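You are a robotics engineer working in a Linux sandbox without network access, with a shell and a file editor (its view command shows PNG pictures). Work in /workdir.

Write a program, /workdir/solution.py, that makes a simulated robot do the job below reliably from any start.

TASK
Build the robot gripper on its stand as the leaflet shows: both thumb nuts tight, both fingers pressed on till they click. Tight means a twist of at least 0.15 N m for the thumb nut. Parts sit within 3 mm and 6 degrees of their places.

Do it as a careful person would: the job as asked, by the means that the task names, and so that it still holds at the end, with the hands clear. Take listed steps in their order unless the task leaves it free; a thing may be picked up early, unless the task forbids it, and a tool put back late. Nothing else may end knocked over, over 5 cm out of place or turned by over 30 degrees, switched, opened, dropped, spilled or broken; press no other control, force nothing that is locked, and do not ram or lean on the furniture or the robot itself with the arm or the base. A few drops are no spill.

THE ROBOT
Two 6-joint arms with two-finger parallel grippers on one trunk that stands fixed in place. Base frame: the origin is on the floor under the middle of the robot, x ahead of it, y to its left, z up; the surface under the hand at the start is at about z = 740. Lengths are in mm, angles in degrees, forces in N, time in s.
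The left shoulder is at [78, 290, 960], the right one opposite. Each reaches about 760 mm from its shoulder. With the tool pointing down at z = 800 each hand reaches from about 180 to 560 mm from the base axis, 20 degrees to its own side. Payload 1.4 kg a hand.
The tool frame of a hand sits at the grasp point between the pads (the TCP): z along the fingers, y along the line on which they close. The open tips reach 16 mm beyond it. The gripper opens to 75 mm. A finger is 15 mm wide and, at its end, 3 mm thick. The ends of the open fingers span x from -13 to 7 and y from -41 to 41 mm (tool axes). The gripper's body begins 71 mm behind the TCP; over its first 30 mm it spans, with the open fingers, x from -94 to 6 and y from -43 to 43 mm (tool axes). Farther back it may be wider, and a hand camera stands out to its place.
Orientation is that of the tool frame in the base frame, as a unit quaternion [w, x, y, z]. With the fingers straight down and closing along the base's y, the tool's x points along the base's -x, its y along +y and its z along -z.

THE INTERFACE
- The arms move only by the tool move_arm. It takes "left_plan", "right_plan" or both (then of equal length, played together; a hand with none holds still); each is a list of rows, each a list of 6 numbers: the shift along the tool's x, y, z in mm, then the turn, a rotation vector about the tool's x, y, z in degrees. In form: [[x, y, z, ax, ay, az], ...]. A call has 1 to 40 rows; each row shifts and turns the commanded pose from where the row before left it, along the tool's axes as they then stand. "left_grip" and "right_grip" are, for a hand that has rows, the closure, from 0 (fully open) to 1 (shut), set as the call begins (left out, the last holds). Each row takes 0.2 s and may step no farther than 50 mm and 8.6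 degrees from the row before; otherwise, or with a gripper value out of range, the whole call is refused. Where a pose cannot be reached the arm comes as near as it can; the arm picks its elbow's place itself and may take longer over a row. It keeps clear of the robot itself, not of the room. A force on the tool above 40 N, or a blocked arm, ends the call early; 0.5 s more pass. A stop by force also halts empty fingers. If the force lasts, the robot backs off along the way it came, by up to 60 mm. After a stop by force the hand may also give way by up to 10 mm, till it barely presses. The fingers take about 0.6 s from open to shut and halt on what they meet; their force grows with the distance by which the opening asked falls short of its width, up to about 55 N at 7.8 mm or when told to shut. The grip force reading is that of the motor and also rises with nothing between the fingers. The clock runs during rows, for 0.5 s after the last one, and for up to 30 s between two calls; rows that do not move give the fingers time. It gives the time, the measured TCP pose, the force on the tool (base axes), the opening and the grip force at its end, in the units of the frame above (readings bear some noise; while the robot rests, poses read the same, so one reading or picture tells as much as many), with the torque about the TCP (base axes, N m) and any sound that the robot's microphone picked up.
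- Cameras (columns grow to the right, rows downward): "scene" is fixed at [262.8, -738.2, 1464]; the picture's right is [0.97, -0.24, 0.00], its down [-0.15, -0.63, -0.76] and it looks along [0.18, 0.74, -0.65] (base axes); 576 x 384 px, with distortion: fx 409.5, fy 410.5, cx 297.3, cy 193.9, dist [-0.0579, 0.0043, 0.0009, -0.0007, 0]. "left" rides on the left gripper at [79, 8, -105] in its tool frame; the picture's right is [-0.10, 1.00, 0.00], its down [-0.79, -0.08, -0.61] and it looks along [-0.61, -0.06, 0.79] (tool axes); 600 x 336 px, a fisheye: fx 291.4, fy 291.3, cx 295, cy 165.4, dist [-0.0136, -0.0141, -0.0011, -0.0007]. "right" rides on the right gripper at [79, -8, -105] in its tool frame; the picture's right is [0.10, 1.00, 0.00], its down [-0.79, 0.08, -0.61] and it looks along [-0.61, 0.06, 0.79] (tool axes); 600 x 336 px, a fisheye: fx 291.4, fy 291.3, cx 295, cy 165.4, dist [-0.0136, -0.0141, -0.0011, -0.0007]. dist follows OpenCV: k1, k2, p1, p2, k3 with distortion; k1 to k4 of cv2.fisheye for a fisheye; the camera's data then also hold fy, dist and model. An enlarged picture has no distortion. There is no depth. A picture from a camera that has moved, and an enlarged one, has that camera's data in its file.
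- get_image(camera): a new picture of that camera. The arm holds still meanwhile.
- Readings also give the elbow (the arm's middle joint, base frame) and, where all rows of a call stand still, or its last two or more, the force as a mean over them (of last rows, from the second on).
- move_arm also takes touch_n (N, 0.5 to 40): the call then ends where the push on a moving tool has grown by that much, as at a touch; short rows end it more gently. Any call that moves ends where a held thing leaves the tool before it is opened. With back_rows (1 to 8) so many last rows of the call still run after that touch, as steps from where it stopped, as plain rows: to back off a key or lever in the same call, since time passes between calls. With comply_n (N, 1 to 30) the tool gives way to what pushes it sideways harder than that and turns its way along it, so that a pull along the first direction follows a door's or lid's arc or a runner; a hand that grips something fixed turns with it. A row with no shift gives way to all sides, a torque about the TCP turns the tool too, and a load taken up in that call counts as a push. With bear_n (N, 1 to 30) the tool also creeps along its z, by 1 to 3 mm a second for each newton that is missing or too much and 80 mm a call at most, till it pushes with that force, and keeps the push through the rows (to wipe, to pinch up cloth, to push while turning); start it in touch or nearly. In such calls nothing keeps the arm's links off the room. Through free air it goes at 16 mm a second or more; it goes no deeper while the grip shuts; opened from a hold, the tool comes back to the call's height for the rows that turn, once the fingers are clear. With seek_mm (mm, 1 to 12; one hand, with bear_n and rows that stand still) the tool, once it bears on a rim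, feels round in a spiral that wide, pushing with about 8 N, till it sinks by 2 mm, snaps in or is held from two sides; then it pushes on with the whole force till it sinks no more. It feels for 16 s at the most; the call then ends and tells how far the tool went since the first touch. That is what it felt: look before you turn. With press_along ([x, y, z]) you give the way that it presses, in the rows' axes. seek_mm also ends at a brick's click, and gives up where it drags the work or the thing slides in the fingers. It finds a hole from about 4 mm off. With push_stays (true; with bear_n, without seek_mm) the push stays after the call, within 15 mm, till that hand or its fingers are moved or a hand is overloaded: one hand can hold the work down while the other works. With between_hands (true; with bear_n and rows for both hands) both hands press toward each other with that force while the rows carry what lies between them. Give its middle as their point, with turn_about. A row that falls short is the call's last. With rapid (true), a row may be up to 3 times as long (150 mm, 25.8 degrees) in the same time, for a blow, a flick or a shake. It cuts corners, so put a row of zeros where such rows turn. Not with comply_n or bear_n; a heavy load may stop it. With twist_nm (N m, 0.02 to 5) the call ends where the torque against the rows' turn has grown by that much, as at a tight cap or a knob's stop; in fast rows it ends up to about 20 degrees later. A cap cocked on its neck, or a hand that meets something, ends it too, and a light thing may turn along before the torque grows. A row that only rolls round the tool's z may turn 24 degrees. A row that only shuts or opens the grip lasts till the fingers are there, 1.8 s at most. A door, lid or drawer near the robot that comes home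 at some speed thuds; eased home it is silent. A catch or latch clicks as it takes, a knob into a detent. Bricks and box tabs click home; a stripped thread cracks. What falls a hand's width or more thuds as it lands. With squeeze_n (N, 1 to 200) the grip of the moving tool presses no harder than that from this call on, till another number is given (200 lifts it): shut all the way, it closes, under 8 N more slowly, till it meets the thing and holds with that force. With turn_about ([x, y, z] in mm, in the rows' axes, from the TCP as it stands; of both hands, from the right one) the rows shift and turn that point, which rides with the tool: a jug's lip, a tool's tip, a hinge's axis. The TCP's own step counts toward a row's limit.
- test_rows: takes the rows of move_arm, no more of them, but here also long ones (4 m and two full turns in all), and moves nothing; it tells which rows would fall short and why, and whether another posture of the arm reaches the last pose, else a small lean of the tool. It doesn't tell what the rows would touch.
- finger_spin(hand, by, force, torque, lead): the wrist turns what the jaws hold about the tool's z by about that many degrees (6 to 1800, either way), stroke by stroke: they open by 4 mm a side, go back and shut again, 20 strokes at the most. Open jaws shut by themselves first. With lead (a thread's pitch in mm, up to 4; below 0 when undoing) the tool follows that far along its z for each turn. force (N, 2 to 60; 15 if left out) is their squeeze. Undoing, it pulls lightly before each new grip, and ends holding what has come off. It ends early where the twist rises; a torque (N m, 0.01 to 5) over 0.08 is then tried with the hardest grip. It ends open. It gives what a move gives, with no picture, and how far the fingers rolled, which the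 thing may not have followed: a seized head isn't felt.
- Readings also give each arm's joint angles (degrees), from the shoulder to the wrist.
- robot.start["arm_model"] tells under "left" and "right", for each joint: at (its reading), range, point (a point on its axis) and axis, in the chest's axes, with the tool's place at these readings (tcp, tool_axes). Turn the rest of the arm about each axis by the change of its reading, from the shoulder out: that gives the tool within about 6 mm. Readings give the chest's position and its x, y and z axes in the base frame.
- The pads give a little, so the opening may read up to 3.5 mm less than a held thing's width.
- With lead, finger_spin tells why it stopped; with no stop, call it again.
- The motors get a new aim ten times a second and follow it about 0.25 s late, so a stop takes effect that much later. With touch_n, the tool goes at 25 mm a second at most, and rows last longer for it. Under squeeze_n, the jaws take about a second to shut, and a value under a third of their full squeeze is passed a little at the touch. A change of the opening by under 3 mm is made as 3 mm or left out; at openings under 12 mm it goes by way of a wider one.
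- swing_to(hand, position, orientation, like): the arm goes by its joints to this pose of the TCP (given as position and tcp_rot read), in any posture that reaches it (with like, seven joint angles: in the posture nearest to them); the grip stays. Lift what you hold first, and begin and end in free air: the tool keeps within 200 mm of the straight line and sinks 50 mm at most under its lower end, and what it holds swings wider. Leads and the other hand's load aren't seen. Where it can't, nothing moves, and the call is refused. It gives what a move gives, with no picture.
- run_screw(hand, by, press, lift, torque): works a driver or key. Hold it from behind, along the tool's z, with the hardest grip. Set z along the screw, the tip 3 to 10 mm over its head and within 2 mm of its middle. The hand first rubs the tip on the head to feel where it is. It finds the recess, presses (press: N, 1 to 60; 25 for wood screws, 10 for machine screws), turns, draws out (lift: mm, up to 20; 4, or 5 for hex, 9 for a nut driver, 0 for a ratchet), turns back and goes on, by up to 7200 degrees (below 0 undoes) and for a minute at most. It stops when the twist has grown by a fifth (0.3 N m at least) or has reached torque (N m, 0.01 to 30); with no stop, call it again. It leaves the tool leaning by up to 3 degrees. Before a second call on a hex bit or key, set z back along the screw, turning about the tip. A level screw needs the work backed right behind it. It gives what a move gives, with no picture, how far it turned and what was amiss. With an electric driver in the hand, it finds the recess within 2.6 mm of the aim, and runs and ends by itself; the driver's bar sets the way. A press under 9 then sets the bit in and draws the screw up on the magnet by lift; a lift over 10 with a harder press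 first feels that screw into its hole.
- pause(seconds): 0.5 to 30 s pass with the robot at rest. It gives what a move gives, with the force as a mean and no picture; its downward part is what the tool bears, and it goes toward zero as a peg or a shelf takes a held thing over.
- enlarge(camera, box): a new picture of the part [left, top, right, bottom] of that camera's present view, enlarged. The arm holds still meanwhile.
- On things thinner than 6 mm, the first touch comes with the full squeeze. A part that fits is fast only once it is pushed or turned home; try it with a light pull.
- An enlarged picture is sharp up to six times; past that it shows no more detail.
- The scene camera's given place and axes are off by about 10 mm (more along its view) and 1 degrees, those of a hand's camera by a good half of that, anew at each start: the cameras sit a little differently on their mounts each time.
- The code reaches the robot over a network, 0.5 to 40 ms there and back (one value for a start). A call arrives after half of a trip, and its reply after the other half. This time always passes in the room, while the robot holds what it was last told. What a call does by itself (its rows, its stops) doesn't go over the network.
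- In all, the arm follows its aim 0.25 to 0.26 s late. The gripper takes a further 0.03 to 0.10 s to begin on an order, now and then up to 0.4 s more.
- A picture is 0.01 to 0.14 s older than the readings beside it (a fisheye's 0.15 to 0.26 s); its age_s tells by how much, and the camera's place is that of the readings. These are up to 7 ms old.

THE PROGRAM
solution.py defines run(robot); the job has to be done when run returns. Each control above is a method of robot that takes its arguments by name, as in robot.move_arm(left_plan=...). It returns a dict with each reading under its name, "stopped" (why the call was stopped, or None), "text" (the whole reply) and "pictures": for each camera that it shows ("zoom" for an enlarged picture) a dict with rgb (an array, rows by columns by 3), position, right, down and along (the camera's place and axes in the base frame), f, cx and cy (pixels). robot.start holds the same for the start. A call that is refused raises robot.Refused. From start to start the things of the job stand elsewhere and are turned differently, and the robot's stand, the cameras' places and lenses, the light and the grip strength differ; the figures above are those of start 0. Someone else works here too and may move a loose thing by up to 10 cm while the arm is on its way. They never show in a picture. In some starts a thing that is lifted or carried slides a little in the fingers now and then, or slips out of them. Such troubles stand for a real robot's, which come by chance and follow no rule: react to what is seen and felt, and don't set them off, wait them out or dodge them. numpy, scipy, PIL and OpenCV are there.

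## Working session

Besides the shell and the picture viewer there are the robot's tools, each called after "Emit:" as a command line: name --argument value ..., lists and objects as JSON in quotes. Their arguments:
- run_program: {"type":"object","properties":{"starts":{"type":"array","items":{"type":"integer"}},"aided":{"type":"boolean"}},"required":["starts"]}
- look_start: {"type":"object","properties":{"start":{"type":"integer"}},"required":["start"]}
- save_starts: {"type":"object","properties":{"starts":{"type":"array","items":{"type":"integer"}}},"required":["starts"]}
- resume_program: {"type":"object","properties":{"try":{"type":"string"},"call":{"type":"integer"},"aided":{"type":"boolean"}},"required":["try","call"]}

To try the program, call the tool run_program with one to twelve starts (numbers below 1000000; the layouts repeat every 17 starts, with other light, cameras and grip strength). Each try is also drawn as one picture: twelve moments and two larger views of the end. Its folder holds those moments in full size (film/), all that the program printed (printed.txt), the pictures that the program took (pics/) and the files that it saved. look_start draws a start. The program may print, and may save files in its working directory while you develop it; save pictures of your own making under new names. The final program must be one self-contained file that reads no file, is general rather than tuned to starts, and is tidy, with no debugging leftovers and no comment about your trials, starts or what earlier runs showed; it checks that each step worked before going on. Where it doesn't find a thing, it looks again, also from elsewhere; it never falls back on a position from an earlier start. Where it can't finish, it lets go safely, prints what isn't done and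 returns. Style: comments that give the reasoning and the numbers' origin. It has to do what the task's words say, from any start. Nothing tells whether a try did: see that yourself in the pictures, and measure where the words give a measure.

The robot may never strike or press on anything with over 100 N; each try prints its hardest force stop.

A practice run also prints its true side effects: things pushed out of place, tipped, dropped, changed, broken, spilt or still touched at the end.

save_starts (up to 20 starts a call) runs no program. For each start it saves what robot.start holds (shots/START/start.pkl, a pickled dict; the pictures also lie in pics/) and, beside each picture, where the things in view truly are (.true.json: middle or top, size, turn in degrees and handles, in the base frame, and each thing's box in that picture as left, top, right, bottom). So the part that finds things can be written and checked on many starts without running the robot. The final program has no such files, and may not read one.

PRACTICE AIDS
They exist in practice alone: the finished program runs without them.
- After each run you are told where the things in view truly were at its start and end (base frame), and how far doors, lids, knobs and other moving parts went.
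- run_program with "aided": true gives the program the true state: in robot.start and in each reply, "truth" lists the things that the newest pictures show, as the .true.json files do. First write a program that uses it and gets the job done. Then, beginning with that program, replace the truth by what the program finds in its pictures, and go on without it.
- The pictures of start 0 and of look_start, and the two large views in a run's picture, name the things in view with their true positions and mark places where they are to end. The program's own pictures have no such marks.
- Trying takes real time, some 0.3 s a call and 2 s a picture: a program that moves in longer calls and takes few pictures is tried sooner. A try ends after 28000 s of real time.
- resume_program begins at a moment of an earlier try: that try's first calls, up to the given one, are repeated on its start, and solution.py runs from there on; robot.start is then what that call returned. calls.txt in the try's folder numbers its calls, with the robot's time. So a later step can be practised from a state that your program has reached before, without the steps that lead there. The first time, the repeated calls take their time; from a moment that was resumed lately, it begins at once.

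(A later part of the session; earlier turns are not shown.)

```bash
cd /workdir; cat src/f_space.py src/d_shapes.py
```

```text
from e_arm import *
from itertools import islice, product


# ----------------------------------------------------------------------------------------------
# The room round the arms: what stands where, how much air a pose leaves, and ways through it.
# ----------------------------------------------------------------------------------------------

FAR = 40.0  # gaps are not told apart beyond this
CELL = 10.0  # surface points are first tried in bunches of this size
BUNCH = 0.87 * CELL  # how far a point may lie from its bunch's middle
LIFTS = [(4, 0), (8, 0), (14, 0), (10, 10), (22, 0), (16, 16), (30, 10), (20, 30)]  # degrees: up, and back
SIDESTEPS = np.array([length * rot_z(a) @ rot_y(slant) @ Z for length in (35, 90) for slant in (0, 25, 55, 85)
                      for a in range(0, 360, 45 if slant else 360)])


class Thing:
    """Something that stands on the table or in the gripper being built. kind is None for a fixture."""

    def __init__(self, kind, where, model=None, likely=1.0):
        self.kind, self.pose, self.model = kind, where, model or kind.model
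        self.likely = likely  # how well the pictures bear it out, from 0 to 1
        self.built = False

    def middle(self):
        return apply(self.pose, self.model.middle)

    def __repr__(self): return '%s@%s/%.2f' % (self.kind.name if self.kind else 'fix', self.middle().round().astype(int).tolist(), self.likely)  # dev


class Bulk:
    """Convex pieces packed into one array, for a quick lower bound of the distance to them."""

    def __init__(self, pieces):
        planes = [(p if isinstance(p, Hull) else Hull(p.corners)).planes for p in pieces]
        most = max(len(p) for p in planes)
        self.planes = np.array([np.resize(p, (most, 4)) for p in planes], np.float32)

    def depth(self, points):
        return (self.planes[..., :3] @ points.T.astype(np.float32) + self.planes[..., 3:]).max(1).min(0)


JAW_BULK, BODY_BULK = Bulk(ONE_JAW.pieces), Bulk(PALM.pieces + CAMERA_BOOM.pieces)


@lru_cache(maxsize=None)
def bulk_of(model):
    return Bulk(model.pieces)


@lru_cache(maxsize=None)
def bunches(model):
    """The middles of the cells that a model's skin passes through, and each skin point's cell."""
    cells, index = np.unique(np.floor(model.skin() / CELL), axis=0, return_inverse=True)
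    return (cells + 0.5) * CELL, index.ravel()


def hand_depth(points, width):
    folded = np.c_[points[:, 0], np.abs(points[:, 1]) - width / 2, points[:, 2]]
    return np.minimum(JAW_BULK.depth(folded), BODY_BULK.depth(points))


def hand_corners(width):
    jaw = ONE_JAW.corners + [0, width / 2, 0]
    return np.vstack([jaw, jaw * [1, -1, 1], PALM.corners, CAMERA_BOOM.corners])


def least_depth(depth, model, T):
    """The least of depth(points) over the skin of a model that stands at T."""
    middles, index = bunches(model)
    rough = depth(apply(T, middles))
    near = rough < min(rough.min() + 2 * BUNCH, FAR + BUNCH)
    return float(depth(apply(T, model.skin()[near[index]])).min()) if near.any() else FAR


HAND_BALLS = np.array([(-44, 0, -115, 45), (-44, 0, -65, 80), (-15, 35, -20, 35), (-15, -35, -20, 35),
                       (0, 0, 0, 45), (35, 0, -110, 25), (86, 0, -113, 28)], float)
BALL_RADII = np.r_[55, 55, 50, 50, 50, 50, 42, 42, 42, HAND_BALLS[:, 3]]


def arm_balls(arm, q):
    """The middles of balls that cover an arm: nine for its links, then those of the hand."""
    (shoulder, elbow, hinge, wrist), turns = arm.chain.links(q)
    middles = [(shoulder + elbow) / 2] + [elbow + s * (hinge - elbow) for s in (0, 0.25, 0.5, 0.75, 1)]
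    middles += [wrist + s * turns[1][..., 0] for s in (0, 55, -55)]
    middles += [wrist + turns[3] @ (arm.chain.hand + ball[:3]) for ball in HAND_BALLS]
    return np.stack(middles, -2)


class Room:
    def __init__(self, robot):
        self.robot = robot
        self.arms = [Arm(robot, side) for side in ("left", "right")]
        self.table = 740.0
        self.things = []
        self.walls = [block((-200, 125), 420, (0, 1000))]  # the robot's trunk and shoulder beam
        self.random = np.random.default_rng(1)

    def other(self, arm):
        return self.arms[arm is self.arms[0]]

    def holder(self, thing):
        return next((arm for arm in self.arms if arm.held and arm.held[0] is thing), None)

    def standing(self, skip=()):
        held = [arm.held[0] for arm in self.arms if arm.held]
        return [t for t in self.things if t not in skip and t not in held]

    def hand_gap(self, T, width, skip=(), floor=True):
        """Air between a hand and the table, the walls and the things."""
        corners = apply(T, hand_corners(width))
        gap = min([FAR] + [wall.depth(corners).min() for wall in self.walls])
        if floor:
            gap = min(gap, corners[:, 2].min() - self.table)
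        back = inv(T)
        things = self.standing(skip)
        if things:
            reach = hand_depth(apply(back, [t.middle() for t in things]), width)
            for thing, distance in zip(things, reach):
                if distance - thing.model.radius < gap:
                    gap = min(gap, least_depth(lambda p: hand_depth(p, width), thing.model, back @ thing.pose))
        return gap

    def part_gap(self, model, T, skip=(), floor=True):
        """Air between a part at T and everything else."""
        corners = apply(T, model.corners)
        gap = min([FAR] + [wall.depth(corners).min() for wall in self.walls])
        if floor:
            gap = min(gap, corners[:, 2].min() - self.table)
        for thing in self.standing(skip):
            if norm(thing.middle() - apply(T, model.middle)) - thing.model.radius - model.radius < gap:
                gap = min(gap, least_depth(bulk_of(model).depth, thing.model, inv(T) @ thing.pose))
        return gap

    def hidden(self, eye, marks, skip=()):
        """Which of some points lie behind a thing, seen from an eye."""
        lost, middle = np.zeros(len(marks), bool), marks.mean(0)
        for thing in self.standing(skip):
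            if norm(thing.middle() - (eye + middle) / 2) < thing.model.radius + norm(eye - middle) / 2:
                lost |= thing.model.hit(apply(inv(thing.pose), eye), (marks - eye) @ thing.pose[:3, :3])[0] < 0.99
        return lost

    def link_gap(self, arm, q):
        """Air round the forearm and the wrist."""
        balls, radii = arm_balls(arm, q)[3:9], BALL_RADII[3:9]
        gap = min([FAR, (balls[:, 2] - radii).min() - self.table] + [(w.depth(balls) - radii).min() for w in self.walls[1:]])
        for thing in self.standing():
            if (norm(balls - thing.middle()) - radii).min() - thing.model.radius < gap:
                gap = min(gap, (bulk_of(thing.model).depth(apply(inv(thing.pose), balls)) - radii).min())
        return gap

    def arms_gap(self, arm, q, other_q=None):
        """Air between the two arms and their loads, for one or many joint angles q of the first."""
        covers = []
        for one, angles in ((arm, q), (self.other(arm), self.other(arm).joints() if other_q is None else other_q)):
            balls, radii = arm_balls(one, angles), BALL_RADII
            if one.held:
                thing, grip = one.held
                load = (one.chain.tool(angles) @ np.r_[apply(grip, thing.model.middle), 1])[..., None, :3]
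                balls, radii = np.concatenate([balls, load], -2), np.r_[radii, thing.model.radius]
            covers.append((balls, radii))
        (a, ra), (b, rb) = covers
        return (norm(a[..., None, :] - b) - ra[:, None] - rb).min((-2, -1))

    def gap(self, arm, q, alone=False):
        """Air round an arm, as it is now opened and laden, at joint angles q."""
        T = arm.chain.tool(q)
        gap = min(self.hand_gap(T, arm.width if arm.held else max(arm.width, arm.opening)), self.link_gap(arm, q))
        if arm.held:
            gap = min(gap, self.part_gap(arm.held[0].model, T @ arm.held[1]))
        return gap if alone else min(gap, self.arms_gap(arm, q) - 10)

    def route(self, arm, goal, tight=False):
        """Corners of a free way in joint space, or None. It keeps air all round; near an end that has
        less, the air only has to grow with the distance from that end. tight: make do with less air."""
        start, (air, growth) = arm.joints(), (10.0, 0.07) if tight else (22.0, 0.2)
        ends = [(arm.chain.tool(q)[:3, 3], self.gap(arm, q)) for q in (start, goal)]
        least_margin = min(3.0, arm.margin(start), arm.margin(goal)) - 0.5

        def free(a, b):
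            path = np.linspace(a, b, int(np.abs((b - a) * [10, 10, 8, 5, 4, 2.5]).sum() / 16) + 2)
            if arm.margin(path).min() < least_margin:
                return False
            for q in path[np.argsort(np.arange(len(path)) % 4, kind="stable")]:
                place = arm.chain.tool(q)[:3, 3]
                if self.gap(arm, q) < min([air] + [gap - 1.0 + growth * norm(place - end) for end, gap in ends]):
                    return False
            return True

        def raised(q, by, back):
            """Lifted from the shoulder, which is always in reach, and drawn in by the elbow."""
            q = q + [0, -by - back, 1.3 * back, -0.3 * back, 0, 0]
            return np.clip(q, arm.chain.limits[:, 0] + 6, arm.chain.limits[:, 1] - 6)

        def ways_out(q, sidestep):
            """(cost, corners) of free ways up from an end, if need be after a straight step into more air."""
            firsts = [[q]]
            if sidestep:
                steps = arm.chain.joints(poses(np.eye(3), SIDESTEPS) @ arm.chain.tool(q))
                steps = sorted(steps[arm.margin(steps) > least_margin], key=lambda p: -self.gap(arm, p))
                firsts += [[q, p] for p in islice((p for p in steps if free(q, p)), 2)]
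            ways = [(6 * len(first), first) for first in firsts]
            ways += [(cost + by + back / 2, way + [raised(way[-1], by, back)]) for cost, way in ways for by, back in LIFTS]
            return [(cost, way) for cost, way in ways if len(way) == 1 or free(*way[-2:])]

        if free(start, goal):
            return [goal]
        for sidestep in (False, True):
            pairs = product(ways_out(start, sidestep), ways_out(goal, sidestep))
            for (_, out), (_, into) in sorted(pairs, key=lambda pair: pair[0][0] + pair[1][0])[1:200]:
                if free(out[-1], into[-1]):
                    return out[1:] + into[::-1]
        return None

    def travel(self, arm, goal, opening=None, rest=1):
        """Bring an arm to joint angles by a free way; the other arm makes room where it has to."""
        if not arm.margin(goal) > 0:
            raise Halt("out of the %s arm's reach" % arm.side)
        if arm.lost_aim and self.gap(arm, arm.joints()) > 20:
            arm.find_aim()
        corners = self.route(arm, goal) if self.arms_gap(arm, goal) > 25 else None
        if corners is None and not self.other(arm).held and self.park(self.other(arm)):
            corners = self.route(arm, goal)
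        corners = corners or self.route(arm, goal, tight=True)
        if corners is None:
            raise Halt("no free way for the %s arm" % arm.side)
        if not arm.follow(arm.paced(corners), opening, rest):
            raise Halt("the %s arm met something on its way" % arm.side)

    def park(self, arm):
        """Draw an arm back to its own side, high over the table."""
        goal = np.array([-12.0, 0.0, 85.0, 75.0, 90.0, 0.0])
        corners = self.route(arm, goal) or self.route(arm, goal, tight=True)
        return corners is not None and arm.follow(arm.paced(corners), rest=0)
from c_chain import *
from functools import lru_cache


# ----------------------------------------------------------------------------------------------
# The kit. All sizes are in mm and were measured by fitting these shapes to enlarged pictures.
# A part's frame has its origin in the middle of its underside, as it sits in the finished gripper.
# The stand's frame: x to the robot's right, y away from the robot, z up.
# ----------------------------------------------------------------------------------------------

STUDS = (-61.0, 61.0)
FEET = 2.0  # the stand's plate, and with it its frame, lies this high over the table

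STAND = Model(
    [block(74.8, 44.8, (0, 5.8), "navy"), Rod(0, 0, 25.5, 5.8, 27, "steel"),
     block(71.9, 27.9, (27, 33.9), "steel"), block(68.4, 24.45, (33.9, 36.1), "steel"),
     block(68.4, 24.45, (36.1, 37.6), "steel", taper=1.6),
     Rod(0, 0, 19, 37.6, 47.6, "steel"), Rod(32, 0, 10.85, 37.6, 45.4, "black"),
     block((-36.17, -27.83), 20.4, (37.6, 48.3), "black"),
     block(11.55, (-69.55, -46.45), (30.2, 44.2), "steel"), block(11.55, (-69.55, -25), (26.45, 30.2), "steel")]
    + [Rod(x, y, 4.7, 5.8, 9.1, "steel") for x in (-64, 64) for y in (-35, 35)]
    + [rod for x in STUDS for rod in (Rod(x, 0, 2.91, 37.6, 102.7, "steel"), Rod(x, 0, 2.91, 102.7, 113.9, "bright"),
                                      Rod(x, 0, 2.91, 113.9, 115.3, "bright", top=1.95))],
    [Rod(0, 0, 15.5, 37.6, 47.6), Rod(32, 0, 8.5, 37.6, 45.4), block((-33.55, -30.45), 17.6, (37.6, 48.3)),
     block(7.8, (-65.8, -50.2), (30.2, 44.2))])

# The wooden holder of board and mast, with the board's slot at its origin; the cover's wooden rest.
HOLDER = Model([block((-20.4, 70.5), 26.2, (0, 5), "wood"), block(6.8, 24.3, (5, 17.6), "wood"),
                block((37.9, 64.1), 13.1, (5, 17.6), "wood")])
REST = Model([block(55, 25, (0, 4), "wood", drawn=False)]
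             + [block(x, 25, (4, 18), "wood", drawn=False) for x in ((-55, -45), (45, 55))])

# The leaflet: an A3 card that leans back by 30 degrees over a foot. Its origin is at its lower edge.
EASEL = Hull([(x, y, z) for x in (-210, 210) for y, z in ((0, 0), (0, 3), (148, 260), (185, 0))])


class Kind:
    """A kind of part.

    period: it looks and fits the same after this turn about its z axis (0: it is round).
    grips: (axis on which the jaws close, width, point between their tips, how poor a hold it is).
    rests: the ways it can lie on the table, as rotations.
    key: the tint by which it stands out in a picture; "grey" ones do so only by their edges.
    """

    def __init__(self, name, count, key, model, period, grips, rests, pattern=None):
        self.name, self.count, self.key, self.model, self.period, self.grips = name, count, key, model, period, grips
        self.mass = 0.02
        self.members = [(self, model, np.eye(4))]  # what is found when this shape is
        self.pattern = pattern or period or 360.0  # the turn after which its picture repeats
        self.turns = np.array([pose(rot_z(a)) for a in np.arange(0, 360, period or 15.0)])
        self.rests = [pose(R, (0, 0, -(model.skin() @ R.T)[:, 2].min())) for R in rests]


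X, Y, Z = np.eye(3)
UP, OVER = np.eye(3), rot_x(180)

MOTOR = Kind("motor", 1, "black", Model(
    [Rod(0, 0, 15, 0, 30.6, "steel"), Rod(0, 0, 15, 30.6, 42.3, "black"), Rod(0, 0, 3, 42.3, 56.8, "steel"),
     Rod(0, 0, 3, 56.8, 58, "steel", top=2)]),
    0, [(Y, 30, (0, 0, 31), 0), (Y, 30, (0, 0, 23), 1)], [UP, rot_y(90)])

CAPACITOR = Kind("capacitor", 1, "blue", Model([Rod(0, 0, 8, 0, 29.6, "blue"), Rod(0, 0, 6.5, 29, 29.7, "bright")]),
                 0, [(Y, 16, (0, 0, 21), 0), (Y, 16, (0, 0, 25), 2)], [UP, rot_y(90), OVER])

BOARD = Kind("driver board", 1, "green", Model([block(1.05, 17, (0, 36), "green"), block(3.95, 9, (15.6, 30.4), "black")]),
             180, [(X, 8, (0, 0, 25), 0), (X, 8, (0, 0, 30), 1), (Y, 34, (0, 0, 27), 1)], [rot_y(90), rot_y(90) @ rot_y(10)])

SHELL = Kind("shell", 1, "grey", Model([block(72, 28, (0, 46), "cream")], [block(69, 25, (-1, 47))]),
             180, [(Y, 56, (0, 0, 34), 0), (Y, 56, (-20, 0, 36), 2), (Y, 56, (20, 0, 36), 2), (Z, 46, (0, 16, 23), 3),
                   (X, 3, (70.5, 0, 36), 4), (X, 3, (-70.5, 0, 36), 4)],
             [UP, rot_x(90)])

DECK = Kind("deck", 1, "grey", Model(
    [block(72, 28, (0, 6), "slate"), block(72, (24.7, 28), (6, 16.6), "slate"), block(72, (-28, -24.7), (6, 16.6), "slate"),
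     block((24, 72), 10.9, (6, 16.6), "slate"), block((-72, -24), 10.9, (6, 16.6), "slate")],
    [Rod(x, 0, 3.55, 0, 16.6) for x in STUDS] + [Rod(0, 0, 4.9, 0, 6)]),
    180, [(Y, 56, (0, 0, 11.5), 0), (Z, 16.6, (0, 22, 8.3), 3), (Z, 16.6, (0, -22, 8.3), 3)],
    [UP, OVER, rot_x(90)])

PINION = Kind("pinion", 1, "brass", Model(
    [Rod(0, 0, 11.1, 0, 9, "brass"), Rod(0, 0, 7, 9, 20, "brass")]
    + [Hull(apply(pose(rot_z(a)), [(r, s * w, z) for r, w in ((10.8, 1.27), (13.75, 0.6)) for s in (-1, 1) for z in (0, 9)]),
            "brass") for a in range(0, 360, 18)], [Rod(0, 0, 3.33, 0, 20)]),
    0, [(Y, 14, (0, 0, 19.5), 0), (Y, 14, (0, 0, 21.5), 2)], [UP, OVER, rot_y(90), rot_y(110)], pattern=18.0)

RACK = Kind("rack", 2, "grey", Model(
    [block(41, (-6.25, 3.8), (0, 10), "steel"), block((-13.5, 2.5), (-4.5, 3.3), (10, 22), "steel"),
     block((-11.4, 0.4), (-4.5, 3.3), (22, 32.8), "steel"), block((-11.4, 0.4), (-4.5, 3.3), (32.8, 34), "steel", taper=1.2)]
    + [Hull([(x + s * w, y, z) for y, w in ((3.5, 1.5), (6.4, 0.5)) for s in (-1, 1) for z in (0, 10)], "steel")
       for x in -35 + 3.92 * np.arange(20)]),
    360, [(Y, 8, (-5.5, -0.6, 21), 0), (X, 16, (-5.5, -0.6, 20.5), 0.5), (Y, 8, (-5.5, -0.6, 28), 1), (Z, 10, (12, -1, 5), 3)],
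    [UP, rot_x(90), rot_x(-95)])

COVER = Kind("cover", 1, "grey", Model(
    [block(72, 28, (0, 5.8), "steel")],
    [Rod(x, 0, 3.6, 0, 5.8) for x in STUDS] + [Rod(0, 0, 8.4, 0, 5.8), block((1, 51), (13.2, 23.6), (0, 5.8)),
                                               block((-51, -1), (-23.6, -13.2), (0, 5.8))]),
    180, [(Y, 56, (0, 0, 4), 0), (Z, 5.8, (-14, 20, 2.9), 3), (Z, 5.8, (14, -20, 2.9), 3)],
    [UP, OVER])

NUT = Kind("thumb nut", 2, "brass", Model([Rod(0, 0, 7, 0, 7, "brass"), Rod(0, 0, 10.9, 7, 18, "brass")], [Rod(0, 0, 3.28, 0, 18)]),
           0, [(Y, 22, (0, 0, 12), 0)], [UP, OVER, rot_y(90), rot_y(60)])

FINGER = Kind("finger", 2, "orange", Model(
    [block(8.9, 18, (0, 18), "orange"), block(4.55, (0.55, 16.6), (18, 66), "orange")],
    [block(6.3, (-14.5, -5.8), (0, 13))]),
    360, [(Y, 16, (0, 8.6, 34), 0), (Y, 16, (0, 8.6, 50), 1), (Y, 36, (0, 0, 11), 1), (X, 9, (0, 8.6, 50), 1),
          (X, 9, (0, 8.6, 32), 1), (X, 18, (0, 0, 11), 0), (Z, 66, (0, 8.6, 33), 3)],
    [rot_y(95.5), rot_y(-95.5), UP, rot_x(-91.5), rot_x(111)])

PAD = Kind("finger pad", 2, "black", Model([block(8, 11.5, (0, 26), "black")], [block(4.9, 8.4, (0, 20))]),
           180, [(X, 16, (0, 0, 16), 0), (Y, 23, (0, 0, 16), 0), (X, 16, (0, 0, 13), 1), (Y, 23, (0, 0, 13), 1)],
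           [UP, OVER, rot_y(90), rot_x(90)])

MAST = Kind("mast", 1, "grey", Model([block(7, 7, (0, 60), "steel")]),
            90, [(Y, 14, (0, 0, 48), 0), (Y, 14, (0, 0, 54), 1), (Y, 14, (0, 0, 36), 1)], [UP, rot_y(90)])

CAMERA = Kind("camera", 1, "black", Model(
    [block(21, 12, (0, 23), "black")] + [Rod(x, 0, 6.5, 23, 24, "bright") for x in (-12, 12)],
    [block(7.5, 7.5, (0, 14))]),
    180, [(Y, 24, (0, 0, 14), 0), (X, 42, (0, 0, 14), 0), (Y, 24, (0, 0, 11.5), 1), (X, 42, (0, 0, 11.5), 1)],
    [UP, OVER, rot_x(90), rot_y(90)])

# Masses in kg, from the arm's sag under the heavier parts; the others weigh too little to matter.
MOTOR.mass, SHELL.mass, DECK.mass, COVER.mass = 0.12, 0.06, 0.18, 0.11

KINDS = [MOTOR, CAPACITOR, BOARD, SHELL, DECK, PINION, RACK, COVER, NUT, FINGER, PAD, MAST, CAMERA]

# Board, mast and cover are laid out on wooden fixtures, and are looked for together with these.
HELD_UP = [(BOARD, BOARD.model, shift(0, 0, 5.7)), (MAST, MAST.model, shift(51, 0, 5.7))]
FULL_HOLDER = Kind("holder", 0, "wood", Model(HOLDER.pieces + [
    Hull(apply(T, piece.corners), piece.tint) for _, model, T in HELD_UP for piece in model.pieces]), 360, [], [UP])
FULL_HOLDER.members = HELD_UP + [(None, HOLDER, np.eye(4))]
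FULL_REST = Kind("rest", 0, "grey", COVER.model, 180, [], [])
FULL_REST.rests, FULL_REST.members = [shift(0, 0, 18)], [(COVER, COVER.model, np.eye(4)), (None, REST, shift(0, 0, -18))]

HOLDER_SET, REST_SET = {HOLDER, BOARD.model, MAST.model}, {REST, COVER.model}

# How the kit is laid out: the fingers lie on a side and all else stands upright.
LAID_OUT = [(kind, kind.rests[:2 if kind is FINGER else 1]) for kind in KINDS + [FULL_HOLDER, FULL_REST]
            if kind not in (BOARD, MAST, COVER)]
ANY_WAY = ([(kind, kind.rests) for kind in KINDS + [FULL_HOLDER, FULL_REST]]
           + [(BOARD, [shift(0, 0, 5.7)]), (MAST, [shift(0, 0, 5.7)])])


# ----------------------------------------------------------------------------------------------
# The robot's hand, in the tool frame, measured in the same way from the other hand's camera.
# ----------------------------------------------------------------------------------------------

OPEN = 75.0
PINCH = np.array([0.5, 0.0, 9.0])  # the middle of the jaws' last 14 mm, where they hold a small part

# Sections through a jaw: z, the x of its slanted back edge, its inner face at front and back, its
# outer face. The last three count from the tips' inner faces.
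JAW_SECTIONS = [(16, -5.45, 0, -0.3, 2.8), (-10.7, -30, 1.88, 0.94, 7.5), (-47, -60.9, 4.43, 2.69, 22.8),
                (-53, -94, 4.8, 2.5, 23), (-60, -94, 4.8, 2.5, 23)]


def jaw_pieces(width, sides=(-1, 1)):
    rings = [[(6.5, front, z), (back, rear, z), (6.5, outer, z), (back, outer, z)]
             for z, back, front, rear, outer in JAW_SECTIONS]
    return [Hull([(x, s * (width / 2 + y), z) for x, y, z in a + b], "jaw", drawn=k < 2)
            for s in sides for k, (a, b) in enumerate(zip(rings, rings[1:]))]


ONE_JAW = Model(jaw_pieces(0, sides=(1,)))
PALM = Model([block((-88, 2), 45, (-76, -54), drawn=False), block((-90, -15), 29, (-200, -76), drawn=False)])
CAMERA_BOOM = Model([block((70, 104), 25, (-131, -96)), block((-15, 70), 12, (-118, -102))])


@lru_cache(maxsize=64)
def hand_model(width):
    """The hand as a picture shows it, at an opening in mm."""
    return Model(jaw_pieces(width) + PALM.pieces)
```

```bash
cd /workdir; cat src/g_look.py src/h_find.py
```

```text
from f_space import *
from scipy.optimize import least_squares


# ----------------------------------------------------------------------------------------------
# Looking: where to put a camera, finding the stand, and learning the arms' errors from it.
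# ----------------------------------------------------------------------------------------------

def lock_on(picture, model, guesses, reach, hiders, spread):
    """A model's pose in the camera from rough guesses: slide each over the picture, fit the best ones."""
    slid = sorted(((*best_shift(picture, [(model, T)], reach, hiders), T) for T in guesses), key=lambda s: -s[1])
    found = []
    for change, _, T in slid[:3]:
        result = fit([(picture, model, hiders)], lambda v: [change @ T @ delta(v)], spread)
        found.append((change @ T @ delta(result.values), result))
    return max(found, key=lambda f: f[1].share)


def on_plane(picture, pixels, height):
    """Where the lines of sight through pixels meet a level plane (base frame)."""
    rays = picture.rays(pixels) @ picture.pose[:3, :3].T
    return picture.pose[:3, 3] + rays * ((height - picture.pose[2, 3]) / np.minimum(rays[..., 2:], -1e-3))


class Sight(Room):
    def __init__(self, robot):
        super().__init__(robot)
        self.stand = None
        self.sightings = []  # (arm, joints, slack, stand's pose in the camera, weight matrix)
        self.jaw_sightings = []  # (arm, tool's pose in the camera, weight matrix)

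    def viewpoints(self, arm, target, distance, elevation, aside=(-8, 8), above=(6, 16), count=3000):
        """Reachable joint angles that point the camera at a target, with each one's camera place.

        The target is put above the picture's middle by some degrees, where the jaws don't hide it."""
        draw = lambda span: self.random.uniform(*span, count)
        to = target - arm.chain.foot
        # At no pitch and roll the camera looks level, and upside down as it does on a hand that hangs.
        level = np.array([[0.0, 0, 1], [1, 0, 0], [0, 1, 0]])
        gaze = spin(2, np.degrees(np.arctan2(to[1], to[0])) + draw((-100, 100))) @ spin(1, draw(elevation))
        axes = gaze @ spin(0, draw((-35, 35))) @ level @ spin(0, -draw(above)) @ spin(1, draw(aside))
        places = target - gaze[:, :, 0] * draw(distance)[:, None]
        q = arm.chain.joints(poses(axes, places) @ inv(arm.mount()))
        good = arm.margin(q) > 5
        return q[good], places[good]

    def go_first(self, arm, candidates, costs, accept=None, tries=250):
        """Go to the cheapest joint angles that are free, acceptable and have a way to them."""
        ways = 0
        for k in np.argsort(costs)[:tries]:
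            q = candidates[k]
            if self.gap(arm, q, alone=True) < 25 or (self.other(arm).held and self.arms_gap(arm, q) < 40):
                continue
            if accept is None or accept(q):
                try:
                    self.travel(arm, q, rest=2)
                    return True
                except Halt:
                    ways += 1
                    if ways == 4 or arm.lost_aim:
                        break
        return False

    def effort(self, arm, q):
        """Roughly the seconds of travel to joint angles, and more if the other arm has to move away."""
        crowded = norm(arm.chain.tool(q)[..., :3, 3] - self.other(arm).tool()[:3, 3]) < 260
        return np.abs((q - arm.joints()) * [10, 10, 8, 5, 5, 5]).max(-1) / 200 + 2.0 * crowded

    def look_at(self, arm, target, radius, distance, elevation):
        """A picture of a place from the nearest free viewpoint, or None."""
        q, _ = self.viewpoints(arm, target, distance, elevation)
        return arm.picture(target, radius) if self.go_first(arm, q, self.effort(arm, q)) else None

    # The stand -------------------------------------------------------------------------------

    def find_stand(self):
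        """The stand is the one big blue thing. Until it is found, the hands stay 230 mm over the table,
        clear of its 115 mm studs, and short of the leaflet."""
        for x, y, pitch in ((290, 130, 0), (330, 250, 12), (260, 60, 15), (380, 330, 0)):
            for arm in self.arms:
                side = -arm.chain.sign
                tool = pose(rot_z(-25 * side) @ rot_y(180 - pitch), (x, y * side, self.table + 250))
                self.travel(arm, arm.chain.joints(tool), OPEN, rest=2)
                picture = arm.picture(apply(arm.camera(), [0, 0, 100.0]), 1e3)
                if self.spot_stand(picture):
                    return
        raise Halt("the stand is nowhere to be seen")

    def spot_stand(self, picture):
        blue = picture.tints["navy"].astype(np.uint8)
        _, _, boxes, middles = cv2.connectedComponentsWithStats(cv2.dilate(blue, np.ones((9, 9), np.uint8)))
        for k in 1 + np.argsort(-boxes[1:, 4])[:2]:
            place = on_plane(picture, middles[k], self.table)
            guesses = [inv(picture.pose) @ pose(rot_z(a), place) for a in range(0, 360, 6)]
            T, result = lock_on(picture, STAND, guesses, 0.15 * picture.f, [picture.hand], [30] * 3 + [5] * 3)
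            if result.share > 0.45 and result.counts[0] > 80:
                seen = picture.pose @ T
                self.stand = Thing(None, pose(rot_z(heading(seen)), (*seen[:2, 3], self.table + FEET)), STAND)
                self.things.append(self.stand)
                self.note_stand(picture, T, result)
                return True
        return False

    def note_stand(self, picture, T, result):
        # The arm's pose repeats to about 0.6 mm and 0.1 degrees, however sharp the picture is.
        doubt = result.covariance + np.diag(np.repeat([0.6, 0.1], 3) ** 2)
        self.sightings.append((picture.arm, picture.read, picture.slack, T, np.linalg.inv(np.linalg.cholesky(doubt))))
        self.adjust()

    def see_jaws(self, arm):
        """The jaws in the hand's own camera tie that camera to the tool."""
        picture = arm.picture(arm.tool()[:3, 3], 70)
        model, T = picture.hand
        slid = best_shift(picture, [picture.hand], 0.12 * picture.f)[0] @ T
        T = pose(T[:3, :3], slid[:3, 3])
        result = fit([(picture, model, ())], lambda v: [T @ delta(v)], [4] * 3 + [0.8] * 3, reaches=(14, 10, 6, 3))
        if result.share > 0.35:
            doubt = result.covariance + np.diag(np.repeat([0.3, 0.4], 3) ** 2)
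            self.jaw_sightings.append((arm, T @ delta(result.values), np.linalg.inv(np.linalg.cholesky(doubt))))

    def adjust(self):
        """Find the errors of both arms, and the stand's place, that explain all sightings best."""
        guess = self.stand.pose
        count = len(USUAL_ERRORS)

        def unpack(v):
            errors = {arm: USUAL_ERRORS + ERROR_SPREAD * v[k * count:][:count] for k, arm in enumerate(self.arms)}
            x, y, z, a = v[-4:]
            return errors, pose(rot_z(heading(guess) + 5 * a), (guess[0, 3] + 50 * x, guess[1, 3] + 50 * y, 740 + FEET + 0.7 * z))

        def misses(v):
            errors, stand = unpack(v)
            out = [v]
            for arm in self.arms:
                mount = arm.mount(errors[arm])
                own = [s for s in self.sightings if s[0] is arm]
                if own:
                    q, slack = np.array([s[1] for s in own]), np.array([s[2] for s in own])
                    cameras = arm.true_chain(errors[arm]).tool(q + arm.bias(q, slack, errors[arm])) @ mount
                    out += [s[4] @ delta_of(inv(camera @ s[3]) @ stand) for s, camera in zip(own, cameras)]
                out += [weight @ delta_of(inv(mount @ T)) for a, T, weight in self.jaw_sightings if a is arm]
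            return np.concatenate(out)

        start = np.r_[np.concatenate([(arm.errors - USUAL_ERRORS) / ERROR_SPREAD for arm in self.arms]), np.zeros(4)]
        errors, self.stand.pose = unpack(least_squares(misses, start, loss="soft_l1", f_scale=2.5, max_nfev=15).x)
        self.table = self.stand.pose[2, 3] - FEET
        for arm in self.arms:
            arm.errors = errors[arm]
            arm.forget_fix()

    def calibrate(self, views=5):
        """The readings put a hand several degrees from where it is, so each arm looks at the stand from
        postures as unlike as possible. The first views are from far off, while the errors are unknown."""
        for arm in self.arms:
            self.see_jaws(arm)
        for arm in self.arms:
            visited = []
            for attempt in range(2 * views):
                known = sum(s[0] is arm for s in self.sightings)
                if known >= views:
                    break
                target = apply(self.stand.pose, [0, -10, 45.0])
                q, _ = self.viewpoints(arm, target, (330, 420) if known < 2 else (230, 400),
                                       (40, 75) if known < 2 else (22, 85), aside=(-20, 20), above=(4, 18))
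                tips = arm.chain.tool(q)[:, :3, 3]
                high = (tips[:, 2] > self.table + (190 if known < 2 else 125)) & (tips[:, 0] < target[0] + 30)
                q = q[high]
                novelty = np.min([norm((q - v) * [2, 1, 1, 1, 1, 0.6]) for v in visited or [arm.joints()]], 0)
                if not self.go_first(arm, q, -novelty if visited else novelty):
                    continue
                visited.append(arm.joints())
                picture = arm.picture(target, 130 if known < 2 else 100)
                T = inv(picture.pose) @ self.stand.pose
                guesses = [T @ pose(rot_z(a)) for a in ((0, -3, 3, -6, 6) if known < 3 else (0,))]
                T, result = lock_on(picture, STAND, guesses, (0.2 if known < 3 else 0.06) * picture.f,
                                    [picture.hand], [15] * 3 + [3] * 3)
                if result.share > 0.45 and result.counts[0] > 100:
                    self.note_stand(picture, T, result)
            if sum(s[0] is arm for s in self.sightings) < 3:
                raise Halt("the %s camera can't make out the stand" % arm.side)
            self.see_jaws(arm)
            self.adjust()
from g_look import *


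# ----------------------------------------------------------------------------------------------
# Finding the parts: blobs that nothing known accounts for are tried against the kit's shapes.
# ----------------------------------------------------------------------------------------------

EASEL_MODEL = Model([EASEL])
# Right shapes score about 0.45 to 0.9 and wrong ones up to 0.55: a middling score needs a second view.
LIKELY, SURE = 0.36, 0.62


def disc(radius):
    return cv2.getStructuringElement(cv2.MORPH_ELLIPSE, (2 * int(radius) + 1,) * 2)


def silhouette(picture, solids, grow=0):
    """The pixels that (model, pose in the camera) pairs cover, grown by so many pixels."""
    mask = np.zeros(picture.rgb.shape[:2], np.uint8)
    for model, T in solids:
        for piece in model.pieces:
            seen = apply(T, piece.corners)
            if seen[:, 2].max() > 20:
                seen[:, 2] = np.maximum(seen[:, 2], 20)
                cv2.fillConvexPoly(mask, cv2.convexHull(picture.pixels(seen).round().astype(np.int32)), 1)
    return cv2.dilate(mask, disc(grow)) > 0


def settle(picture, model, W, hiders, spread, reaches=(9, 5, 3)):
    """Fit a model that stands near W (base frame); spread is about its middle, in base axes."""
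    middle, back = apply(W, model.middle), inv(picture.pose)
    moved = lambda v: about(middle, v) @ W
    result = fit([(picture, model, hiders)], lambda v: [back @ moved(v)], spread, reaches=reaches)
    return moved(result.values), result


def likeness(picture, model, T, hiders):
    """The share of a model's visible pixels that have the tint they should, and the share that is visible."""
    corners = picture.pixels(apply(T, model.corners))
    pixels = np.stack(np.meshgrid(*np.linspace(corners.min(0), corners.max(0), 26).T), -1).reshape(-1, 2)
    back = inv(T)
    depth, piece = model.hit(back[:3, 3], picture.rays(pixels) @ back[:3, :3].T)
    pixels, depth, piece = pixels[piece >= 0], depth[piece >= 0], piece[piece >= 0]
    seen = picture.holds(pixels)
    for other, where in hiders:
        back = inv(where)
        seen &= other.hit(back[:3, 3], picture.rays(pixels) @ back[:3, :3].T)[0] > depth
    if not seen.any():
        return 0.0, 0.0
    right = [max(picture.tints[model.pieces[k].tint][v, u], 0.7 * picture.tints["glare"][v, u])
             for (u, v), k in zip(pixels[seen].astype(int), piece[seen])]
    return float(np.mean(right)), float(seen.mean())


class Finder(Sight):
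    def __init__(self, robot):
        super().__init__(robot)
        self.easel = None

    def missing(self):
        return [kind for kind in KINDS if sum(t.kind is kind for t in self.things) < kind.count]

    def loose(self, kind):
        return [t for t in self.standing() if t.kind is kind and not t.built]

    def hiders(self, picture, skip=()):
        """All that is known to stand in a picture, the hands' loads included."""
        back = inv(picture.pose)
        solids = [picture.hand] + [(t.model, back @ t.pose) for t in self.standing(skip)]
        solids += [(a.held[0].model, back @ a.tool() @ a.held[1]) for a in self.arms if a.held and a.held[0] not in skip]
        solids += [(hand_model(round(a.width, 1)), back @ a.tool()) for a in self.arms if a is not picture.arm]
        cone = np.arctan(norm(picture.size / 2 + np.abs(picture.centre - picture.size / 2)) / picture.f)
        middles = [(apply(T, model.middle), model.radius) for model, T in solids]
        return [solid for solid, (m, r) in zip(solids, middles)
                if norm(m) < r or np.arccos(m[2] / norm(m)) - np.arcsin(r / norm(m)) < cone]

    # The leaflet -----------------------------------------------------------------------------

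    def set_easel(self, T, spare=0.0):
        """Keep clear of the easel, of spare mm to both its sides, and of the room's wall behind it."""
        wide = EASEL.corners + np.sign(EASEL.corners) * [spare, 0, 0]
        self.walls[1:] = [Hull(apply(T, wide)), Hull(apply(T, block(900, (200, 300), (0, 600)).corners))]

    def find_easel(self, pictures):
        """The card has a white margin; beside it and before it lies the darker table."""
        across, up = np.linspace(-205, 205, 30), np.linspace(8, 110, 8)
        inside = np.vstack([np.c_[across, np.full(30, 2.0), np.full(30, 6.5)]]
                           + [np.c_[np.full(8, x), up / 2, 3 + up * 0.866] for x in (-206, 206)])
        outside = np.vstack([inside[:30] * [1, 0, 0] - [0, 5, 0], inside[30:] * [216 / 206, 1, 1]])
        grid = np.stack(np.meshgrid(np.arange(-120, 121, 5), np.arange(110, 260, 4), np.arange(-9, 9.1, 1.2)), -1).reshape(-1, 3)
        places = self.stand.pose @ poses(spin(2, grid[:, 2]), grid * [1, 1, 0])
        score = np.zeros(len(grid))
        for picture in pictures:
            T = inv(picture.pose) @ places
            white = np.where(silhouette(picture, self.hiders(picture), 4), 0, picture.tints["white"] - 0.5)
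            for points, sign in ((inside, 1), (outside, -1)):
                seen = np.swapaxes(T[:, :3, :3] @ points.T + T[:, :3, 3:], 1, 2)
                score += sign * sample(white.astype(np.float32), picture.pixels(seen)).sum(1)
        if score.max() < 12:
            return False
        self.easel = places[score.argmax()]
        self.set_easel(self.easel, 5)
        return True

    # Loose things ----------------------------------------------------------------------------

    def table_in(self, picture):
        """The pixels that show the table top: the hull of its grey, less the easel."""
        cells = np.stack(np.meshgrid(*(np.arange(0, n, 4) for n in picture.size)), -1)
        u, v, _ = np.moveaxis(apply(inv(self.stand.pose), on_plane(picture, cells, self.table)), -1, 0)
        grey = picture.tints["table"][::4, ::4] & (np.abs(u) < 700) & (v > -330) & (v < 420)
        grey = cv2.erode(grey.astype(np.uint8), disc(2))
        mask = np.zeros(picture.rgb.shape[:2], np.uint8)
        if grey.any():
            hand = silhouette(picture, [picture.hand])[::4, ::4] & (cv2.dilate(grey, disc(40)) > 0)
            cv2.fillConvexPoly(mask, cv2.convexHull(cells[(grey > 0) | hand].astype(np.int32)), 1)
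        if self.easel is not None:
            mask[silhouette(picture, [(EASEL_MODEL, inv(picture.pose) @ self.easel)], 8)] = 0
        return cv2.erode(mask, disc(4)) > 0

    def blobs(self, picture, key, area):
        """Patches of a key tint, or of edges, that no known thing covers: (mask, middle) each, big ones first."""
        scale = picture.f / norm(on_plane(picture, picture.centre, self.table) - picture.pose[:3, 3])  # pixels a mm
        if key == "grey":
            dx, dy = picture.slopes
            mask = cv2.blur((dx * dx + dy * dy).sum(-1), (3, 3)) > 4.5 ** 2
        else:
            mask = cv2.morphologyEx(picture.tints[key].astype(np.uint8), cv2.MORPH_OPEN, disc(2)) > 0
        mask &= area & ~silhouette(picture, self.hiders(picture), 3.5 * scale)
        mask = cv2.morphologyEx(mask.astype(np.uint8), cv2.MORPH_CLOSE, disc(4 * scale))
        count, labels, boxes, _ = cv2.connectedComponentsWithStats(mask)
        return [(labels == k, boxes[k, :2] + boxes[k, 2:4] / 2, boxes[k, 2:4]) for k in 1 + np.argsort(-boxes[1:, 4])
                if boxes[k, 4] > 90 * scale ** 2 and boxes[k, 2:4].min() > 7 * scale]

    def lay(self, picture, model, W, pixel):
        """A pose over the table's origin, moved along the table until the model's middle lies at a pixel."""
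        middle = apply(W, model.middle)
        return shift(*(on_plane(picture, pixel, self.table + middle[2]) - middle)) @ W

    def match(self, picture, blob, kind, rests, hiders):
        """The best (score, likelihood, pose) of a kind for a blob, over its rests and headings."""
        mask, middle, size = blob
        model, back = kind.model, inv(picture.pose)
        radius = picture.f * model.radius / norm(on_plane(picture, middle, self.table) - picture.pose[:3, 3])
        if size.max() < (1.0 if kind.key == "grey" else 0.6) * radius:
            return 0.0, 0.0, None
        reach = min(0.35 * radius + 0.5 * abs(norm(size) - 2 * radius) + 6, 90)
        coarse = 3 if radius < 70 else 5
        slid = []
        for rest in rests:
            period = 360.0 if abs(rest[2, 2]) < 0.99 else kind.pattern if kind.period or kind.pattern < 360 else 1.0
            for angle in np.linspace(0, period, int(np.radians(period) * radius / (2.6 * coarse)) + 1, endpoint=False):
                W = pose(rot_z(angle)) @ rest
                T = back @ self.lay(picture, model, W, middle)
                change, score = best_shift(picture, [(model, T)], reach, coarse=coarse)
                slid.append((score, rest, self.lay(picture, model, W, picture.pixels(apply(change @ T, model.middle)))))
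        best = 0.0, 0.0, None
        for _, rest, W in sorted(slid, key=lambda s: -s[0])[:4]:
            W, result = settle(picture, model, W, hiders, [4, 4, 1.2, 0.6, 0.6, 6])
            tinted, visible = likeness(picture, model, back @ W, hiders)
            covered = (mask & silhouette(picture, [(model, back @ W)], 3 + 0.04 * radius)).sum() / mask.sum()
            likely = result.share * tinted * min(1.0, visible / 0.75) * min(1.0, covered / 0.8)
            if likely * (1 + covered) > best[0]:
                level = pose(rot_z(heading(W @ inv(rest)))) @ rest
                best = likely * (1 + covered), likely, self.lay(picture, model, level, picture.pixels(apply(back @ W, model.middle)))
        return best

    def recheck(self, picture, thing):
        """How well a picture bears out a thing within 6 mm of its known place, and its pose by that
        picture; None if the picture doesn't show that place well."""
        hiders, T = self.hiders(picture, [thing]), inv(picture.pose) @ thing.pose
        if not picture.holds(picture.pixels(apply(T, thing.model.corners)), 10).all():
            return None
        if likeness(picture, thing.model, T, hiders)[1] < 0.8:
            return None
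        middle = apply(T, thing.model.middle)
        change, _ = best_shift(picture, [(thing.model, T)], 6 * picture.f / middle[2], hiders)
        slid = on_plane(picture, picture.pixels(apply(change, middle)), thing.middle()[2]) - thing.middle()
        W, result = settle(picture, thing.model, shift(*slid) @ thing.pose, hiders, [3, 3, 0.8, 0.4, 0.4, 4])
        return result.share * likeness(picture, thing.model, inv(picture.pose) @ W, hiders)[0], W

    def review(self, picture, wanted, skip=()):
        """Bring the known things up to date with a picture. What was in doubt, or is not where it
        was, has to be found anew. Gives the places of the blobs that are left unexplained."""
        doubted = []
        for thing in self.standing(skip):
            if not thing.built and thing.model is not REST and thing is not self.stand:
                seen = self.recheck(picture, thing)
                if seen and (thing.likely < SURE and thing.model not in HOLDER_SET or seen[0] < 0.22):
                    doubted.append(thing)
                    doubted += [t for t in self.things if t.model is REST and norm(t.middle() - thing.middle()) < 25]
                elif seen and seen[0] > LIKELY and thing.likely < SURE:
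                    thing.likely = 1 - (1 - thing.likely) * (1 - seen[0])
        self.things = [t for t in self.things if t not in doubted]
        LOG('review', doubted)  # dev
        area, left = self.table_in(picture), []
        rim = ~cv2.erode((area & ~silhouette(picture, [picture.hand])).astype(np.uint8), disc(8), borderValue=0).astype(bool)
        for key in ("orange", "brass", "blue", "wood", "black", "green", "grey"):
            for blob in self.blobs(picture, key, area)[:8]:
                hiders = self.hiders(picture)
                if silhouette(picture, hiders)[blob[0]].mean() > 0.5:
                    continue
                found = [self.match(picture, blob, kind, rests, hiders) + (kind,) for kind, rests in wanted if kind.key == key]
                _, likely, W, kind = max(found, key=lambda f: f[0], default=(0, 0, None, None))
                LOG('  blob', key, on_plane(picture, blob[1], 750)[:2].round(), [(f[3].name, round(f[1], 2)) for f in found if f[1] > 0.2])  # dev
                if likely > LIKELY and abs(W[1, 3]) < 660 and min(w.depth(W[None, :3, 3])[0] for w in self.walls) > 0:
                    # A blob that runs out of view may be a corner of something bigger.
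                    self.enter(kind, W, likely * (0.85 if rim[blob[0]].any() else 1), doubted)
                elif not rim[blob[0]].any():
                    left.append(on_plane(picture, blob[1], self.table + 10))
        return left

    def enter(self, kind, W, likely, doubted):
        """Note a find, unless it overlaps something more likely. One too many of a kind puts the others in doubt."""
        for member, model, offset in kind.members:
            new = Thing(member, W @ offset, model, likely)
            for old in doubted:
                if old.model is model and norm(old.middle() - new.middle()) < 12:
                    new.likely = 1 - (1 - likely) * (1 - old.likely)
            clashes = [t for t in self.standing() if norm(t.middle() - new.middle()) < t.model.radius + model.radius
                       and (t.model is model or not any({t.model, model} <= s for s in (HOLDER_SET, REST_SET)))
                       and least_depth(bulk_of(t.model).depth, model, inv(t.pose) @ new.pose) < -2]
            if all(t.likely < new.likely for t in clashes):
                self.things = [t for t in self.things if t not in clashes]
                alike = [t for t in self.standing() if t.model is model and not t.built]
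                if sum(t.model is model for t in self.things) >= (member.count if member else 1):
                    for thing in alike if new.likely >= SURE else ():
                        thing.likely = min(thing.likely, 0.5)
                    new.likely = min(new.likely, 0.6)
                self.things.append(new)

    def scan(self, place, wanted, radius=150, turn_taken=0):
        """Look at a place on the table with the arm that has the easier way there, or on odd turns
        with the other one; gives what review() does."""
        arms = sorted((a for a in self.arms if not a.held), key=lambda a: norm(place - a.chain.foot))
        if turn_taken % 2 and norm(place - arms[-1].chain.foot) < 650:
            arms.reverse()
        distance = (330, 420) if radius > 100 else (220, 340)
        for arm in arms:
            picture = self.look_at(arm, place, radius, distance, (35, 60) if turn_taken else (45, 80))
            if picture:
                return self.review(picture, wanted)
        return []

    def survey(self, places, wanted, needed=KINDS):
        """Look over places until nothing that is needed is missing, and again at all that is in doubt."""
        places, odd, looks = list(places), [], []
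        looked = lambda place: sum(norm(place - p) < 35 for p in looks)
        for _ in range(90):
            lacking = any(kind in needed for kind in self.missing())
            doubts = [t.middle() for t in self.standing() if t.likely < SURE and t.kind and looked(t.middle()) < 3]
            odd = [p for p in odd if looked(p) < 2 and all(norm(t.middle() - p) > 0.8 * t.model.radius for t in self.things)]
            if lacking and places:
                odd += self.scan(places.pop(0), wanted)
            elif doubts or (lacking and odd):
                place = min(doubts or odd, key=lambda p: min(norm(p - a.tool()[:3, 3]) for a in self.arms))
                odd += self.scan(place, wanted, 100, looked(place))
                looks.append(place)
            else:
                break
        for kind in KINDS:
            alike = sorted((t for t in self.things if t.kind is kind), key=lambda t: -t.likely - t.built)
            self.things = [t for t in self.things if t not in alike[kind.count:]]
        return not any(kind in needed for kind in self.missing())

    def tiles(self, offset=0.0):
        """Places about 190 mm apart that cover the table but for the leaflet, in the order of a sweep by each arm."""
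        sweep = [(280, 100), (280, 310), (280, 520), (460, 520), (640, 500), (640, 300), (460, 310), (460, 100), (640, 95)]
        places = [np.array([x + offset, side * (y - offset), self.table]) for side in (1, -1) for x, y in sweep]
        return [p for p in places if self.walls[1].depth(p + [0, 0, 5]) > -20]

    def find_all(self):
        """Find the stand, the arms' errors, the leaflet's easel and the whole kit."""
        self.find_stand()
        self.set_easel(self.stand.pose @ shift(15, 135, 0), 90)  # wherever it may stand
        self.calibrate()
        for attempt in range(3):
            corners = [apply(self.stand.pose, [u, 190, 20]) for u in (-210, 210)]
            pictures = [self.look_at(arm, p, 170, (340, 450), (30, 55)) for arm, p in zip(self.arms, corners)]
            if self.find_easel([p for p in pictures if p]):
                break
        return self.survey(self.tiles(), LAID_OUT) or self.survey(self.tiles(70), ANY_WAY)
```

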